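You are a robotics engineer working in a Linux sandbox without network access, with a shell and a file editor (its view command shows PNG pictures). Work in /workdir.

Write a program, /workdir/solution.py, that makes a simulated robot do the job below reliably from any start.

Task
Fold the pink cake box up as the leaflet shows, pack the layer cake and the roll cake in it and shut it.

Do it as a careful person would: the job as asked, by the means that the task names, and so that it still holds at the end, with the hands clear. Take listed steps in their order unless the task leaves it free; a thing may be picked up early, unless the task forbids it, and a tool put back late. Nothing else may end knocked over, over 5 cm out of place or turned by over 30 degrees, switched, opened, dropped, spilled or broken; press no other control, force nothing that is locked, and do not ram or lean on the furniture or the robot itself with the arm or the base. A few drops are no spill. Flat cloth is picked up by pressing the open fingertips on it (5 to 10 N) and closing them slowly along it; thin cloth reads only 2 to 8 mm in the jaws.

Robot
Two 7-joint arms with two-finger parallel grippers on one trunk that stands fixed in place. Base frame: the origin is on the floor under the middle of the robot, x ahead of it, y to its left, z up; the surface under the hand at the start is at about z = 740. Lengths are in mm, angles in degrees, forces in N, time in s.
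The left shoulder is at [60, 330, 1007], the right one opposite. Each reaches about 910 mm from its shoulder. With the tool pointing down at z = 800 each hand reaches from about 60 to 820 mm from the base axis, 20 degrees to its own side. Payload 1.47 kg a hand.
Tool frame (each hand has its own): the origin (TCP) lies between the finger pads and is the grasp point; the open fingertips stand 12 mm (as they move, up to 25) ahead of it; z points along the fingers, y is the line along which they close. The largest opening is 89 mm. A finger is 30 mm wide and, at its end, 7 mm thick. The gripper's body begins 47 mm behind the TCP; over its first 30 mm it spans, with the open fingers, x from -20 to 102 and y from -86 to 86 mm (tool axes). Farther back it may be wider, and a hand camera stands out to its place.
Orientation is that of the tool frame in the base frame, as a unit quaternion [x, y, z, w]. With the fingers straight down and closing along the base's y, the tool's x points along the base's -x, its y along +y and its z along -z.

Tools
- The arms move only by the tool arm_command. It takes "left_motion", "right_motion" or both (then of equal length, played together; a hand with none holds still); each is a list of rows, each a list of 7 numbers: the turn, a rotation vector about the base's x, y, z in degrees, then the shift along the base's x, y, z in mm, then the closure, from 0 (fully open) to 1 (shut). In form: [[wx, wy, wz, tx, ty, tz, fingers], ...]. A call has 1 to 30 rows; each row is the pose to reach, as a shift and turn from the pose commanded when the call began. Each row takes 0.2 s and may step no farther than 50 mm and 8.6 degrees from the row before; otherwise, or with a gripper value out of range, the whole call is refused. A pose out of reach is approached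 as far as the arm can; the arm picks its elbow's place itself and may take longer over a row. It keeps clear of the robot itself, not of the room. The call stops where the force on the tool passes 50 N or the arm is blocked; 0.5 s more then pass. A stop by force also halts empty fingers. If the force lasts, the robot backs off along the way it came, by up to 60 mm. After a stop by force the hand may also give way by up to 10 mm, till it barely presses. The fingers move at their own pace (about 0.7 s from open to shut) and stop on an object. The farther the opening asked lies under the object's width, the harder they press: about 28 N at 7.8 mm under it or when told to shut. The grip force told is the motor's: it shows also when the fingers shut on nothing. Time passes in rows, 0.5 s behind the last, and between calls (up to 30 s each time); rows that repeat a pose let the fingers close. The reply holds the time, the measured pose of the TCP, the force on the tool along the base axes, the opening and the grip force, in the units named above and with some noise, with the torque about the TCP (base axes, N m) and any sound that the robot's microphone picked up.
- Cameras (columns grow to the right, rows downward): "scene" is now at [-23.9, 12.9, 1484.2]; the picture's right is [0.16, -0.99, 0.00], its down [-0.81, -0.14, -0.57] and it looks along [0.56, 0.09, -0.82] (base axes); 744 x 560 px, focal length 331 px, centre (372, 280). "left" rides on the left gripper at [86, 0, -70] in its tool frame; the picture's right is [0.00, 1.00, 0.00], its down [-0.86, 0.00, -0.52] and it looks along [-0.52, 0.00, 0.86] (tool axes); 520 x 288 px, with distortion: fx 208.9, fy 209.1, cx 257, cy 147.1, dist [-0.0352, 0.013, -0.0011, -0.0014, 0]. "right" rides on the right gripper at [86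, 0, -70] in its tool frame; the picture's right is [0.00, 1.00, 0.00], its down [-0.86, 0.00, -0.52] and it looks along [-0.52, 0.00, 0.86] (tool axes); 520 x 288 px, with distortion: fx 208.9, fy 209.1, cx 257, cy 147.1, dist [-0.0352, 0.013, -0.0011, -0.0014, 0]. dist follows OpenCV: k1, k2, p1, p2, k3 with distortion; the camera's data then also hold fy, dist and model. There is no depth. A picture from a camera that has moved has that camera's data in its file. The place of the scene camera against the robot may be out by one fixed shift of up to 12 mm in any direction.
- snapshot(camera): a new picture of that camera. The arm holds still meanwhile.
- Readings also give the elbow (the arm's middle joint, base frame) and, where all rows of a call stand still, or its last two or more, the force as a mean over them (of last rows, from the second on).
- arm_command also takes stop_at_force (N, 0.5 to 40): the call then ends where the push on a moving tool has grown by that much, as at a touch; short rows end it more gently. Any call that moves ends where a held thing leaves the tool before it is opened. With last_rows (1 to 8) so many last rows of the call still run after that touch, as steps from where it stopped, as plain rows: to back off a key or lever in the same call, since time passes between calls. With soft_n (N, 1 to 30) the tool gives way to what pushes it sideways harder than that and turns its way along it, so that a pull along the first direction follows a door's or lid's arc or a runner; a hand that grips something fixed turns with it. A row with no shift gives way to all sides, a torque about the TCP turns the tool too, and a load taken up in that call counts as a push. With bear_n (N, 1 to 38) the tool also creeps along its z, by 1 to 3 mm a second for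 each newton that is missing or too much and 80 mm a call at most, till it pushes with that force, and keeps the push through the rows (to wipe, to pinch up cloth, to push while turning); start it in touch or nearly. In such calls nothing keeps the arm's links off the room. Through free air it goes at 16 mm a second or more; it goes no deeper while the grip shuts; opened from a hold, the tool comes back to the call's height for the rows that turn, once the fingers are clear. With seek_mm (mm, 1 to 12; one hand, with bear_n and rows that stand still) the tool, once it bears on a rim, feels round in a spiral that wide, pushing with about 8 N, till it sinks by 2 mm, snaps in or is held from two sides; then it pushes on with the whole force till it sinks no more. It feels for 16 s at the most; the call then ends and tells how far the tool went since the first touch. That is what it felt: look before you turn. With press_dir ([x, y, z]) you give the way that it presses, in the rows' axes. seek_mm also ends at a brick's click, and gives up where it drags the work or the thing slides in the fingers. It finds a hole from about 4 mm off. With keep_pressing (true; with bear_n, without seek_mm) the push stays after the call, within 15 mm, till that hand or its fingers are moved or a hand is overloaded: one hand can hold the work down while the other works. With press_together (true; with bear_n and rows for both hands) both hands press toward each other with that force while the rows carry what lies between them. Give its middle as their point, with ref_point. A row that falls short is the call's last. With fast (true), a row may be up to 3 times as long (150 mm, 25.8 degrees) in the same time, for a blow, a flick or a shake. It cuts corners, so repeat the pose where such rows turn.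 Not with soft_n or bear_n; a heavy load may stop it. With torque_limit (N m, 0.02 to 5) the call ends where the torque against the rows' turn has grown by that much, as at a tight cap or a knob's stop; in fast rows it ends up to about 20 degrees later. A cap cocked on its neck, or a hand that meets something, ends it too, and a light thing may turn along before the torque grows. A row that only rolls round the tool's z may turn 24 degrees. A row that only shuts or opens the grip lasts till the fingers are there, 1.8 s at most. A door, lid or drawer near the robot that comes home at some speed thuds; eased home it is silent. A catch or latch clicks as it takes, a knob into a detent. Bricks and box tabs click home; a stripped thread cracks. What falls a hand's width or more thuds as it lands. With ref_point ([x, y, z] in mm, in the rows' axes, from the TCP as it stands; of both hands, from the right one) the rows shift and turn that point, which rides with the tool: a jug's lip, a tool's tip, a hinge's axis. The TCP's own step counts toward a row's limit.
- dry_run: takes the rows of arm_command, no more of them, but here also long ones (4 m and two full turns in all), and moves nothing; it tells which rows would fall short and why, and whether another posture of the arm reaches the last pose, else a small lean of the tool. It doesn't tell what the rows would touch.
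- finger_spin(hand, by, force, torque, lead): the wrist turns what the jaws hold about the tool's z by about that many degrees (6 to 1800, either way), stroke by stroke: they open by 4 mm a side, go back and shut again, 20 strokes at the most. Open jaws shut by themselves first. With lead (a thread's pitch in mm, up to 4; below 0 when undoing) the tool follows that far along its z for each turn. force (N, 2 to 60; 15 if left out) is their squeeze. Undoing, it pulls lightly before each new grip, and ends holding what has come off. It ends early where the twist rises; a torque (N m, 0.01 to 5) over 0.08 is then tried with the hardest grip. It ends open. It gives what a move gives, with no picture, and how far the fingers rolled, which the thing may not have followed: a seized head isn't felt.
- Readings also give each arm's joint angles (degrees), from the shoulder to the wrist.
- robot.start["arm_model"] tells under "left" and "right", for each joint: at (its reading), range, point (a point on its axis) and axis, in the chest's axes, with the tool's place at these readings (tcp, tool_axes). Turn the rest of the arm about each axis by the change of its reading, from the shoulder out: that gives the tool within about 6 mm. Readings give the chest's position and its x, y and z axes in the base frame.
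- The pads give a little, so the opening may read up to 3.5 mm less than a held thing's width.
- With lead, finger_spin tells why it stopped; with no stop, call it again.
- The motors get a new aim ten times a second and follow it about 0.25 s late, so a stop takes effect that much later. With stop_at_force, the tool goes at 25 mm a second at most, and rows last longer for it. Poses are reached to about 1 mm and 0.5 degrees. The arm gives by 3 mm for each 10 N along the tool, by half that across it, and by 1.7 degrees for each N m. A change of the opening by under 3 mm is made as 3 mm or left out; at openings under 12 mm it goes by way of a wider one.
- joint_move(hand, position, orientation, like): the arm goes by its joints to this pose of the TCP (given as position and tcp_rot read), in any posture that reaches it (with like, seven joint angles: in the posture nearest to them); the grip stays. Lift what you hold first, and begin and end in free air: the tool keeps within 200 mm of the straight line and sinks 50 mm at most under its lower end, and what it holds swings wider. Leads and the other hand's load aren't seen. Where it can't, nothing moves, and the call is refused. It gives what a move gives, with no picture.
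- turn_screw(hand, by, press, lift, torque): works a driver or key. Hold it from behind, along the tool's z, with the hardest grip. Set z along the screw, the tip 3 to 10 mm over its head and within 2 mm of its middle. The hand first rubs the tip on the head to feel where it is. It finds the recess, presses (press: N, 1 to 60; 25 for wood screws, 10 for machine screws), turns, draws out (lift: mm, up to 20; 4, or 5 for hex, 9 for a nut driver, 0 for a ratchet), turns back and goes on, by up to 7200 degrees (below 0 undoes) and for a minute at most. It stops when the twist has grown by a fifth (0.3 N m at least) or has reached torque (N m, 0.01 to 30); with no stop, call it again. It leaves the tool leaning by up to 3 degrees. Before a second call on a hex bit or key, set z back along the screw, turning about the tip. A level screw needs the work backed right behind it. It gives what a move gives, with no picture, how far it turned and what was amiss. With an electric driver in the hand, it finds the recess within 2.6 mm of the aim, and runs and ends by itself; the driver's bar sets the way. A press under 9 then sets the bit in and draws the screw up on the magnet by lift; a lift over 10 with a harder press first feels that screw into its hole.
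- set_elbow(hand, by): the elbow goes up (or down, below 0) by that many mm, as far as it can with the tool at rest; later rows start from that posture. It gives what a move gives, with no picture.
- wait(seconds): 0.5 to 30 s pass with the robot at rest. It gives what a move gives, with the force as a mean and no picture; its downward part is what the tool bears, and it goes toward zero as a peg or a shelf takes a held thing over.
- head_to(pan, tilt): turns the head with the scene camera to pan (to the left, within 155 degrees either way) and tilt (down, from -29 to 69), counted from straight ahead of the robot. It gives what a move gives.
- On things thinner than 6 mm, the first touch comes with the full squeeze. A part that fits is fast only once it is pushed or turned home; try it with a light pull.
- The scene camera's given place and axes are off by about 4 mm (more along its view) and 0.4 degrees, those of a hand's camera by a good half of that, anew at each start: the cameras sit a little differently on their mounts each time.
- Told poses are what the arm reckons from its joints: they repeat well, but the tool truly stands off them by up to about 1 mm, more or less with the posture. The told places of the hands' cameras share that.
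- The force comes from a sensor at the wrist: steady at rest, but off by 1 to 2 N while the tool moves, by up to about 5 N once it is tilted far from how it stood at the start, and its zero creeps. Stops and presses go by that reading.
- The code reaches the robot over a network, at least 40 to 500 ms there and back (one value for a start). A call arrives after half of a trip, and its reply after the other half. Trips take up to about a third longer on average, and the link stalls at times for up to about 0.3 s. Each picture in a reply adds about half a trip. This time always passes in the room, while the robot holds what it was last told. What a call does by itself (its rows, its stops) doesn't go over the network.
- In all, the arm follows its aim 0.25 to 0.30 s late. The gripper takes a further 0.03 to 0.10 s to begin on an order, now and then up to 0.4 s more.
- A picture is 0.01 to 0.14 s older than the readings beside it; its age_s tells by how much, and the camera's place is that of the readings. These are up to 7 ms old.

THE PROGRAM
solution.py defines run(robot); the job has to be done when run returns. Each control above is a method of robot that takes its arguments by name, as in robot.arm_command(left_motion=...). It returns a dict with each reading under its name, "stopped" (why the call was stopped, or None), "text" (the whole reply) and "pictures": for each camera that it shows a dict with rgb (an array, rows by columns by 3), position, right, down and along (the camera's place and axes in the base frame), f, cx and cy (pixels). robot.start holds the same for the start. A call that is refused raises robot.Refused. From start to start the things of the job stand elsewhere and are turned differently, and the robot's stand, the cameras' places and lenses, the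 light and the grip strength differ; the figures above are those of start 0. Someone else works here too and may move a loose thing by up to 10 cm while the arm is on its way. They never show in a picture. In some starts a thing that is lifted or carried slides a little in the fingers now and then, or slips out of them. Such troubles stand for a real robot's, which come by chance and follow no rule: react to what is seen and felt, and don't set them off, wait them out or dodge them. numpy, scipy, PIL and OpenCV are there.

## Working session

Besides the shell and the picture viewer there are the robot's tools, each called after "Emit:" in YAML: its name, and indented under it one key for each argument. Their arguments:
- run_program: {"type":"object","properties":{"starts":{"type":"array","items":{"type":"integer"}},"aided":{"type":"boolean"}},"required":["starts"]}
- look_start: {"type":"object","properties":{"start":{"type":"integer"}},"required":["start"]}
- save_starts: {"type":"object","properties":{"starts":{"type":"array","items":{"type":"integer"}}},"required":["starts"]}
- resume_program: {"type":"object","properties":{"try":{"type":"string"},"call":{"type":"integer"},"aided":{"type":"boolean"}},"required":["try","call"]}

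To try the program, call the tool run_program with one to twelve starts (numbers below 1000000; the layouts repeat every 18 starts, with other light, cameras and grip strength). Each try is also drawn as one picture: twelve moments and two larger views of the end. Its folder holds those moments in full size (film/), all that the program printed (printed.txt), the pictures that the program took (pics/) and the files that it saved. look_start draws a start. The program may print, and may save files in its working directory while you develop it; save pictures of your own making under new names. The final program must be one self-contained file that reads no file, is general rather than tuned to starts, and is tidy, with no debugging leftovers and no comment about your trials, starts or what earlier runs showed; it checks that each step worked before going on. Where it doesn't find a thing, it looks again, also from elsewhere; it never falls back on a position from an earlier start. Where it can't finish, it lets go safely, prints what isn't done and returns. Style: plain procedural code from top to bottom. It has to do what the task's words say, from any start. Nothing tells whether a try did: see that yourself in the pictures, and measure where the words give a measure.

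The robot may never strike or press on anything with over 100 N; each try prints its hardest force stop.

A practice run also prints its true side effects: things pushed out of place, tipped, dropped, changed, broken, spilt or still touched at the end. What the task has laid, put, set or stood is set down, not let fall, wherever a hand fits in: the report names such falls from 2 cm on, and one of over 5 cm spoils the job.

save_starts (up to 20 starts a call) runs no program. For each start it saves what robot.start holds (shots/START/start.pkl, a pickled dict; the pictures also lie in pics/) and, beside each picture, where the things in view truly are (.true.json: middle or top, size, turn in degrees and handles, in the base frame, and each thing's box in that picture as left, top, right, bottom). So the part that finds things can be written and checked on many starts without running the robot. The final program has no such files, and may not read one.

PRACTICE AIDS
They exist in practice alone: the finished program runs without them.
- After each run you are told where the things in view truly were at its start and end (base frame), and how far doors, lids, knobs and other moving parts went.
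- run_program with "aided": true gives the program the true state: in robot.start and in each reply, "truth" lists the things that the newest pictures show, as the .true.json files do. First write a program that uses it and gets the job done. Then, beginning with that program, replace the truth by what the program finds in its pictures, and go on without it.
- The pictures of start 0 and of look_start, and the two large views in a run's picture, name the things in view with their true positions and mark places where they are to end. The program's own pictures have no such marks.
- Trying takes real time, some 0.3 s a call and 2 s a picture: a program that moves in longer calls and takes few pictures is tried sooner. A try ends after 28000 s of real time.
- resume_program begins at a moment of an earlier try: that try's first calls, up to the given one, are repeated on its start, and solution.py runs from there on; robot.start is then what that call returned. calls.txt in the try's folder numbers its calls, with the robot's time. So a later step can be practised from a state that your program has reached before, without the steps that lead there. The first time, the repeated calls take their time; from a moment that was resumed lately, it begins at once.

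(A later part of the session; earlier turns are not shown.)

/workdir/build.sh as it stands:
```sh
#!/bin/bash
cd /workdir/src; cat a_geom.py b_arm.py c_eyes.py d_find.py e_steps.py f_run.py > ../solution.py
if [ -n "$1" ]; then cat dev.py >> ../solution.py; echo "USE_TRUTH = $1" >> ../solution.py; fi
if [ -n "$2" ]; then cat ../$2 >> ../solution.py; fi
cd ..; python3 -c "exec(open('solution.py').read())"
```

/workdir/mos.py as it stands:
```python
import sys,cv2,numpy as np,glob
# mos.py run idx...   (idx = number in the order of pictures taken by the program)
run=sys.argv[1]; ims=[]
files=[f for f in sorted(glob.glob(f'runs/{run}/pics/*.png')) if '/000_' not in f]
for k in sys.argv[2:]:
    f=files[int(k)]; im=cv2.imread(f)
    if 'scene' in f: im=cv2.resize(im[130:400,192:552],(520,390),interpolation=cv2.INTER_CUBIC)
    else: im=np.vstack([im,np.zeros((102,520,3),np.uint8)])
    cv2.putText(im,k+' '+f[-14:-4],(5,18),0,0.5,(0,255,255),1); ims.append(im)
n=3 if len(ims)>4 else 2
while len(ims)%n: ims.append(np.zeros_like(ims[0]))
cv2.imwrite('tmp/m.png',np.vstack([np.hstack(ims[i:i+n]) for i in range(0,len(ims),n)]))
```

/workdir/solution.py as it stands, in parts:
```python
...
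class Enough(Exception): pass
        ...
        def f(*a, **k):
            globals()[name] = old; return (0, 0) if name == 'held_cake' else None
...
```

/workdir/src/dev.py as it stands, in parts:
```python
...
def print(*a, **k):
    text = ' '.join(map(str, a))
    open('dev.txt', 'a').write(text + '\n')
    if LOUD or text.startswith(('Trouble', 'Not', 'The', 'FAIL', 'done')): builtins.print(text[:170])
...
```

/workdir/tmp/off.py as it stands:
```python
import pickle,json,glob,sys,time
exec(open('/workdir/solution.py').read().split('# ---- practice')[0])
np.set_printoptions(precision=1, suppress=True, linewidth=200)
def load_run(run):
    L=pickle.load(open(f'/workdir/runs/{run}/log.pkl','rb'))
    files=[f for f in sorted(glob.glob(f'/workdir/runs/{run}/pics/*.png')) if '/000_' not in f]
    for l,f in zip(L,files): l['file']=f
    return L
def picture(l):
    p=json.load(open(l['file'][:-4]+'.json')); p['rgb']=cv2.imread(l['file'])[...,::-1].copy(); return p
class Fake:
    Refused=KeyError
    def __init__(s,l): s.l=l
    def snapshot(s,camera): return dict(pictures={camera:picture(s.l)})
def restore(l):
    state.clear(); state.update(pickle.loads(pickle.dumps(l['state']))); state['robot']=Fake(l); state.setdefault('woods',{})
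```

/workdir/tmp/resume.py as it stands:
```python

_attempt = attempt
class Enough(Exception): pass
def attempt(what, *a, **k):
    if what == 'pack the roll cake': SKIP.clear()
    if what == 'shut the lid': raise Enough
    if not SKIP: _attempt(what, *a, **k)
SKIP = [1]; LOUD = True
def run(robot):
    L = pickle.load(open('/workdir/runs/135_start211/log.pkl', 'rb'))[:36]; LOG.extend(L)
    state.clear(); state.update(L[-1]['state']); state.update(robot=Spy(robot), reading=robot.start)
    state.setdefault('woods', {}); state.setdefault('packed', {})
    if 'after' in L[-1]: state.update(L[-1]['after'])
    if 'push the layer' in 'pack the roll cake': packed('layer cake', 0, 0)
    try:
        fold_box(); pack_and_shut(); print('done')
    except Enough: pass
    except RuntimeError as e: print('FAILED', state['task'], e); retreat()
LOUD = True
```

Emit:
resume_program:
  try: "135_start211"
  call: 284
  aided: true

```text
start 211: the program ran to its end; ended at 774 s after 20 calls; force stops 0; side effects: none; picture: runs/140_start211/film.png
truly, at the start (base frame, mm): pink cake box middle [447.0, -61.0, 741.0], turned -110.0 degrees; layer cake middle [680.0, 242.0, 769.0], turned -165.0 degrees; pink cake box inside top [451.0, -63.0, 742.0], turned -110.0 degrees; roll cake middle [637.0, -284.0, 771.0], turned 15.0 degrees; pink cake box right outer wall middle [404.0, -179.0, 741.0], turned to -0.0 degrees (shut 90.0, open 0.0); pink cake box right wall top middle [394.0, -208.0, 741.0], turned to 0.0 degrees (shut 90.0, open 0.0); pink cake box right inner wall middle [383.0, -237.0, 741.0], turned to 0.0 degrees (shut 90.0, open 0.0); pink cake box right back ear middle [491.0, -207.0, 741.0], turned to -0.0 degrees (shut 90.0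, open 0.0); pink cake box right front ear middle [320.0, -144.0, 741.0], turned to -0.0 degrees (shut 90.0, open 0.0); pink cake box back wall middle [534.0, -93.0, 741.0], turned to 0.0 degrees (shut 90.0, open 0.0); pink cake box right lid wing middle [585.0, -228.0, 741.0], turned to -0.1 degrees (shut 90.0, open 0.0); pink cake box front wall middle [360.0, -30.0, 741.0], turned to 0.0 degrees (shut 90.0, open 0.0); pink cake box lid middle [620.0, -124.0, 741.0], turned to -0.0 degrees (shut 90.0, open 0.0); red work board middle [637.0, -284.0, 747.0], turned 14.0 degrees; pink cake box left outer wall middle [490.0, 56.0, 741.0], turned to 0.1 degrees (shut 90.0, open 0.0); pink cake box left back ear middle [574.0, 22.0, 741.0], turned to -0.0 degrees (shut 90.0, open 0.0)
truly, at the end (base frame, mm): pink cake box middle [445.0, 1.0, 741.0], turned -92.0 degrees; layer cake middle [486.0, 0.0, 759.0], turned 88.0 degrees; pink cake box inside top [449.0, 1.0, 742.0], turned -92.0 degrees; roll cake middle [424.0, 0.0, 759.0], turned 88.0 degrees; pink cake box right lid wing middle [487.0, -85.0, 864.0], turned to 97.9 degrees (shut 90.0, open 0.0); pink cake box left lid wing middle [491.0, 84.0, 864.0], turned to 98.9 degrees (shut 90.0, open 0.0); pink cake box left wall top middle [447.0, 95.0, 799.0], turned to 88.4 degrees (shut 90.0, open 0.0); pink cake box right wall top middle [442.0, -93.0, 799.0], turned to 88.0 degrees (shut 90.0, open 0.0); pink cake box right outer wall middle [442.0, -95.0, 770.0], turned to 89.5 degrees (shut 90.0, open 0.0); pink cake box left inner wall middle [447.0, 92.0, 771.0], turned to 90.9 degrees (shut 90.0, open 0.0); pink cake box right inner wall middle [442.0, -90.0, 771.0], turned to 91.2 degrees (shut 90.0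, open 0.0); red work board middle [638.0, -288.0, 746.0], turned 13.0 degrees
truly, parts that move: pink cake box right outer wall turns from 90 (shut) to 0 (open) degrees: -0 at the start, -0 to 90.5 on the way, 89.5 at the end; pink cake box right wall top turns from 90 (shut) to 0 (open) degrees: 0 at the start, -0.2 to 103.8 on the way, 88 at the end; pink cake box right inner wall turns from 90 (shut) to 0 (open) degrees: 0 at the start, 0 to 106.3 on the way, 91.2 at the end; pink cake box right back ear turns from 90 (shut) to 0 (open) degrees: -0 at the start, -2.5 to 162.3 on the way, 89.6 at the end; pink cake box right front ear turns from 90 (shut) to 0 (open) degrees: -0 at the start, -13.7 to 164.7 on the way, 89.6 at the end; pink cake box back wall turns from 90 (shut) to 0 (open) degrees: 0 at the start, -1.6 to 89.5 on the way, 89.5 at the end; pink cake box right lid wing turns from 90 (shut) to 0 (open) degrees: -0.1 at the start, -0.1 to 163.8 on the way, 97.9 at the end; pink cake box front wall turns from 90 (shut) to 0 (open) degrees: 0 at the start, 0 to 144.5 on the way, 89.4 at the end
      right roll  [ 389. -217.  778.   88.] err [-1.4 -0.8  4.3  0. ]
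      right roll  [ 389. -217.  778.   88.] err [-2.9 -1.8  4.3  0.8]
        F 1.9 at 38.0/37.6
Trouble while trying to pack the roll cake: a hand fell short of its pose
 773 pack the roll cake [445.   1.  -2.] err [-2.6 -1.9  0.4] 
      scene roll  [424.   0. 741.  88.] err [ 4.8 -1.7  1.   1.6]
```

```bash
cd /workdir && cat > x2.py <<'E'
LOUD = True
_hc = held_cake; COUNT = {}
def held_cake(s, name, view):
    COUNT[name] = COUNT.get(name, 0) + 1
    return (0, 14) if COUNT[name] == 3 else _hc(s, name, view)
E
python3 rs.py 135_start201 'pack the layer cake' 'shut the lid' x2.py
```

```text
call 213 t 661.9 after push the board back
```

Emit:
resume_program:
  try: "135_start201"
  call: 213
  aided: true

```text
start 201: the program ran to its end; ended at 906 s after 137 calls; force stops 0; side effects: none; picture: runs/141_start201/film.png
truly, at the start (base frame, mm): pink cake box middle [489.0, 102.0, 741.0], turned -55.0 degrees; layer cake middle [676.0, 382.0, 770.0], turned -82.0 degrees; pink cake box inside top [493.0, 104.0, 742.0], turned -55.0 degrees; roll cake middle [633.0, -283.0, 769.0], turned -146.0 degrees
truly, at the end (base frame, mm): pink cake box middle [455.0, 3.0, 741.0], turned -90.0 degrees; layer cake middle [497.0, 2.0, 759.0], turned -90.0 degrees; pink cake box inside top [459.0, 3.0, 742.0], turned -90.0 degrees; roll cake middle [433.0, 0.0, 759.0], turned -90.0 degrees; pink cake box left lid wing middle [500.0, 87.0, 864.0], turned to 97.8 degrees (shut 90.0, open 0.0); pink cake box right lid wing middle [499.0, -83.0, 864.0], turned to 96.3 degrees (shut 90.0, open 0.0); pink cake box left wall top middle [456.0, 97.0, 799.0], turned to 90.8 degrees (shut 90.0, open 0.0); pink cake box right wall top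 middle [455.0, -91.0, 799.0], turned to 87.7 degrees (shut 90.0, open 0.0); pink cake box right outer wall middle [455.0, -93.0, 770.0], turned to 89.5 degrees (shut 90.0, open 0.0); pink cake box left front ear middle [420.0, 97.0, 769.0], turned to 89.6 degrees (shut 90.0, open 0.0); pink cake box left inner wall middle [456.0, 94.0, 770.0], turned to 88.6 degrees (shut 90.0, open 0.0); pink cake box right inner wall middle [455.0, -88.0, 771.0], turned to 91.5 degrees (shut 90.0, open 0.0); pink cake box tuck flap middle [505.0, 3.0, 942.0], turned to 47.1 degrees (shut 90.0, open 0.0); pink cake box lid middle [521.0, 2.0, 861.0], turned to -1.1 degrees (shut 90.0, open 0.0); red work board middle [633.0, -283.0, 746.0], turned -146.0 degrees; pink cake box front wall middle [392.0, 3.0, 770.0], turned to 89.4 degrees (shut 90.0, open 0.0)
truly, parts that move: pink cake box left lid wing turns from 90 (shut) to 0 (open) degrees: 97.8 at the start, 97.8 to 97.8 on the way, 97.8 at the end; pink cake box right lid wing turns from 90 (shut) to 0 (open) degrees: 96.3 at the start, 96.3 to 96.3 on the way, 96.3 at the end; pink cake box left wall top turns from 90 (shut) to 0 (open) degrees: 90.9 at the start, 90.8 to 90.9 on the way, 90.8 at the end; pink cake box right wall top turns from 90 (shut) to 0 (open) degrees: 87.7 at the start, 87.7 to 87.7 on the way, 87.7 at the end; pink cake box left outer wall turns from 90 (shut) to 0 (open) degrees: 89.5 at the start, 89.5 to 89.5 on the way, 89.5 at the end; pink cake box left front ear turns from 90 (shut) to 0 (open) degrees: 89.6 at the start, 89.6 to 89.6 on the way, 89.6 at the end; pink cake box right outer wall turns from 90 (shut) to 0 (open) degrees: 89.5 at the start, 89.5 to 90.4 on the way, 89.5 at the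 end; pink cake box left inner wall turns from 90 (shut) to 0 (open) degrees: 88.7 at the start, 88.6 to 88.7 on the way, 88.6 at the end
he layer cak [457.   3.   0.] err [-1.8 -1.5  0.1] 
      scene layer [394. 218. 740. -90.] err None
      scene layer [394. 218. 740. -90.] err [-10.8  -7.8  12.   -0.4]
      left layer [394. 218. 740. -90.] err [-1.5 -2.6 -2.7  0. ]
      left layer [394. 218. 740. -90.] err [-2.  -1.2 -3.   0.2]
        F 6.5 at 34.0/32.6
      grip 6.5 at 34.0/32.6 tips 5.5 (shut 18)
      left layer [392. 218. 740. -90.] err [-2.2  0.2 -0.5 -3. ]
      left layer [395. 218. 784. -90.] err [-2.6  1.7 -1.1 -2.8]
      left layer [395. 218. 784. -90.] err None
        F 6.3 at 34.0/32.6
 764 pack the layer cak [457.   3.   0.] err [-2.4 -1.5  0.1] 
      scene layer [446.   2. 742. -90.] err [ 3.6 -7.5  0.   0.1]
          post left [2, -15, 9, 138, 3, 57, 9] off 9 tight 8 j7 [16, 22, 26, 126, -40, 29, 164]
 792 push the layer cak [455.   3.   0.] err [-2.6 -1.7  0. ] 
      scene layer [497.   2. 742. -90.] err [-0.6 -0.4  0.   0. ]
      scene roll  [ 633. -283.  752. -146.] err [ 1.9  1.8  0.  -1.4]
      right roll  [ 633. -283.  752. -146.] err [ 2.2 -0.2  7.2 -0.2]
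      right roll  [ 633. -283.  752. -146.] err [1.8 0.  7.2 0. ]
        F 1.8 at 38.0/37.6
      grip 1.9 at 38.0/37.6 tips 21.7 (shut 19)
      right roll  [ 633. -284.  752. -146.] err [ 1.6 -0.8 -1.3 -0.2]
      right roll  [ 393. -213.  739.  -90.] err [-0.9 -3.2 43.4 -0.9]
        F 1.4 at 38.0/37.6
   [stop] pack the roll cake stopped in row 5 (right hand): the held thing left the tool; the commanded pose is now the measured one
Trouble while trying to pack the roll cake: the roll cake has slipped in the fingers
 850 pack the roll cake [455.   3.   0.] err [-2.6 -1.7  0. ] 
      scene roll  [ 393. -215.  740.  -90.] err None
      scene roll  [ 393. -215.  740.  -90.] err [-8.  -0.5 12.   1.5]
      right roll  [ 393. -215.  740.  -90.] err [-0.4  0.5 16.1 -0.7]
      right roll  [ 393. -215.  740.  -90.] err [ 0.1  0.  11.  -0.6]
   [stop] pack the roll cake stopped in row 4 (right hand): the held thing left the tool; the commanded pose is now the measured one
        F 1.8 at 38.4/37.6
      grip 1.9 at 38.4/37.6 tips 10.3 (shut 18)
      right roll  [ 393. -215.  740.  -91.] err [ 0.2 -2.6 -0.7  0.4]
      right roll  [ 392. -215.  783.  -90.] err [ 0.9 -1.4 -0.3 -0.2]
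      right roll  [ 392. -215.  783.  -90.] err [ 1.2 -4.8 -0.3  0.8]
        F 1.7 at 38.4/37.6
 903 pack the roll cake [455.   3.   0.] err [-2.6 -1.7  0. ] 
      scene roll  [433.   0. 741. -90.] err [ 4.4 -1.2  1.   3.2]
```

```bash
cd /workdir; python3 - <<'E'
exec(open('/workdir/tmp/off.py').read())
import glob
print([f[-16:] for f in sorted(glob.glob('runs/141_start201/pics/*.png'))])
E
```

```text
['cs/257_scene.png', 'cs/260_scene.png', 'ics/262_left.png', 'ics/264_left.png', 'ics/273_left.png', 'cs/276_scene.png', 'ics/277_left.png', 'cs/289_scene.png', 'cs/290_scene.png', 'cs/291_scene.png', 'ics/293_left.png', 'ics/295_left.png', 'ics/304_left.png', 'cs/307_scene.png', 'ics/308_left.png', 'cs/318_scene.png', 'cs/319_scene.png', 'cs/329_scene.png', 'cs/330_scene.png', 'cs/333_scene.png', 'cs/335_right.png', 'cs/337_right.png', 'cs/346_right.png', 'cs/349_scene.png', 'cs/350_right.png', 'cs/363_scene.png', 'cs/364_scene.png', 'cs/365_scene.png', 'cs/367_right.png', 'cs/369_right.png', 'cs/379_right.png', 'cs/382_scene.png', 'cs/383_right.png', 'cs/393_scene.png', 'cs/394_scene.png']
```

```bash
cd /workdir && python3 mos.py 141_start201 21 22 23 24 31 32
```

```text
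(no output)
```

View /workdir/tmp/m.png

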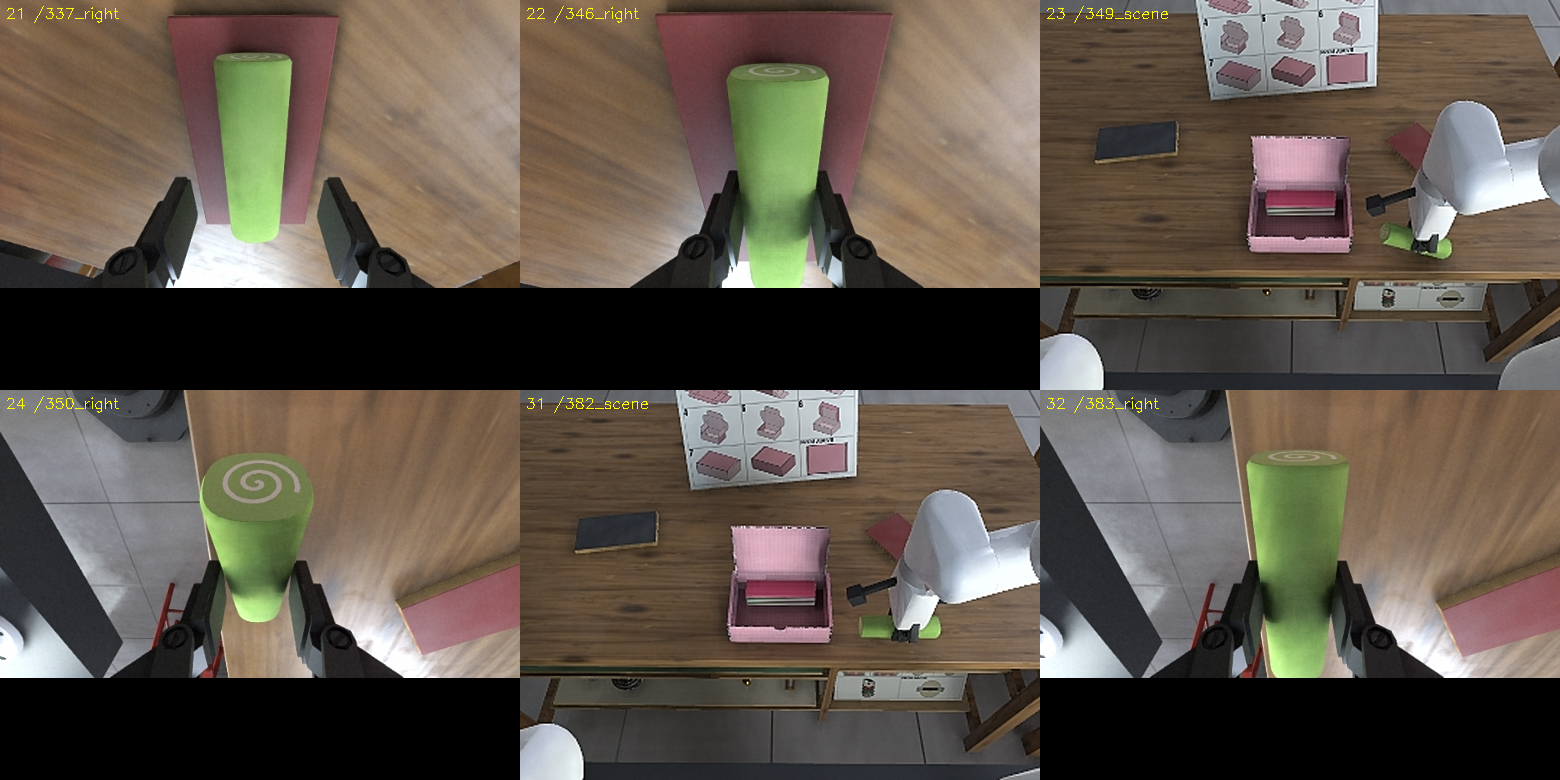

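```bash
cd /workdir; ls; cat build.sh; wc -l src/*.py
```

```text
build.sh
chk.py
e1.py
e10.py
e11.py
e12.py
e13.py
e14.py
e15.py
e16.py
e17.py
e2.py
e3.py
e4.py
e5.py
e6.py
e7.py
e8.py
e9.py
kin.py
lib0.py
lib1.py
lib2.py
model.py
mos.py
pics
rec.py
rs.py
runs
shots
solution.py
src
start0
stub.py
tmp
vis.py
x1.py
x2.py
x3.py
xg.py
xg0.py
xs.py
#!/bin/bash
cd /workdir/src; cat a_geom.py b_arm.py c_eyes.py d_find.py e_steps.py f_run.py > ../solution.py
if [ -n "$1" ]; then cat dev.py >> ../solution.py; echo "USE_TRUTH = $1" >> ../solution.py; fi
if [ -n "$2" ]; then cat ../$2 >> ../solution.py; fi
cd ..; python3 -c "exec(open('solution.py').read())"
   92 src/a_geom.py
  205 src/b_arm.py
  104 src/c_eyes.py
  158 src/d_find.py
  140 src/dev.py
  464 src/e_steps.py
  134 src/f_run.py
 1297 total
```

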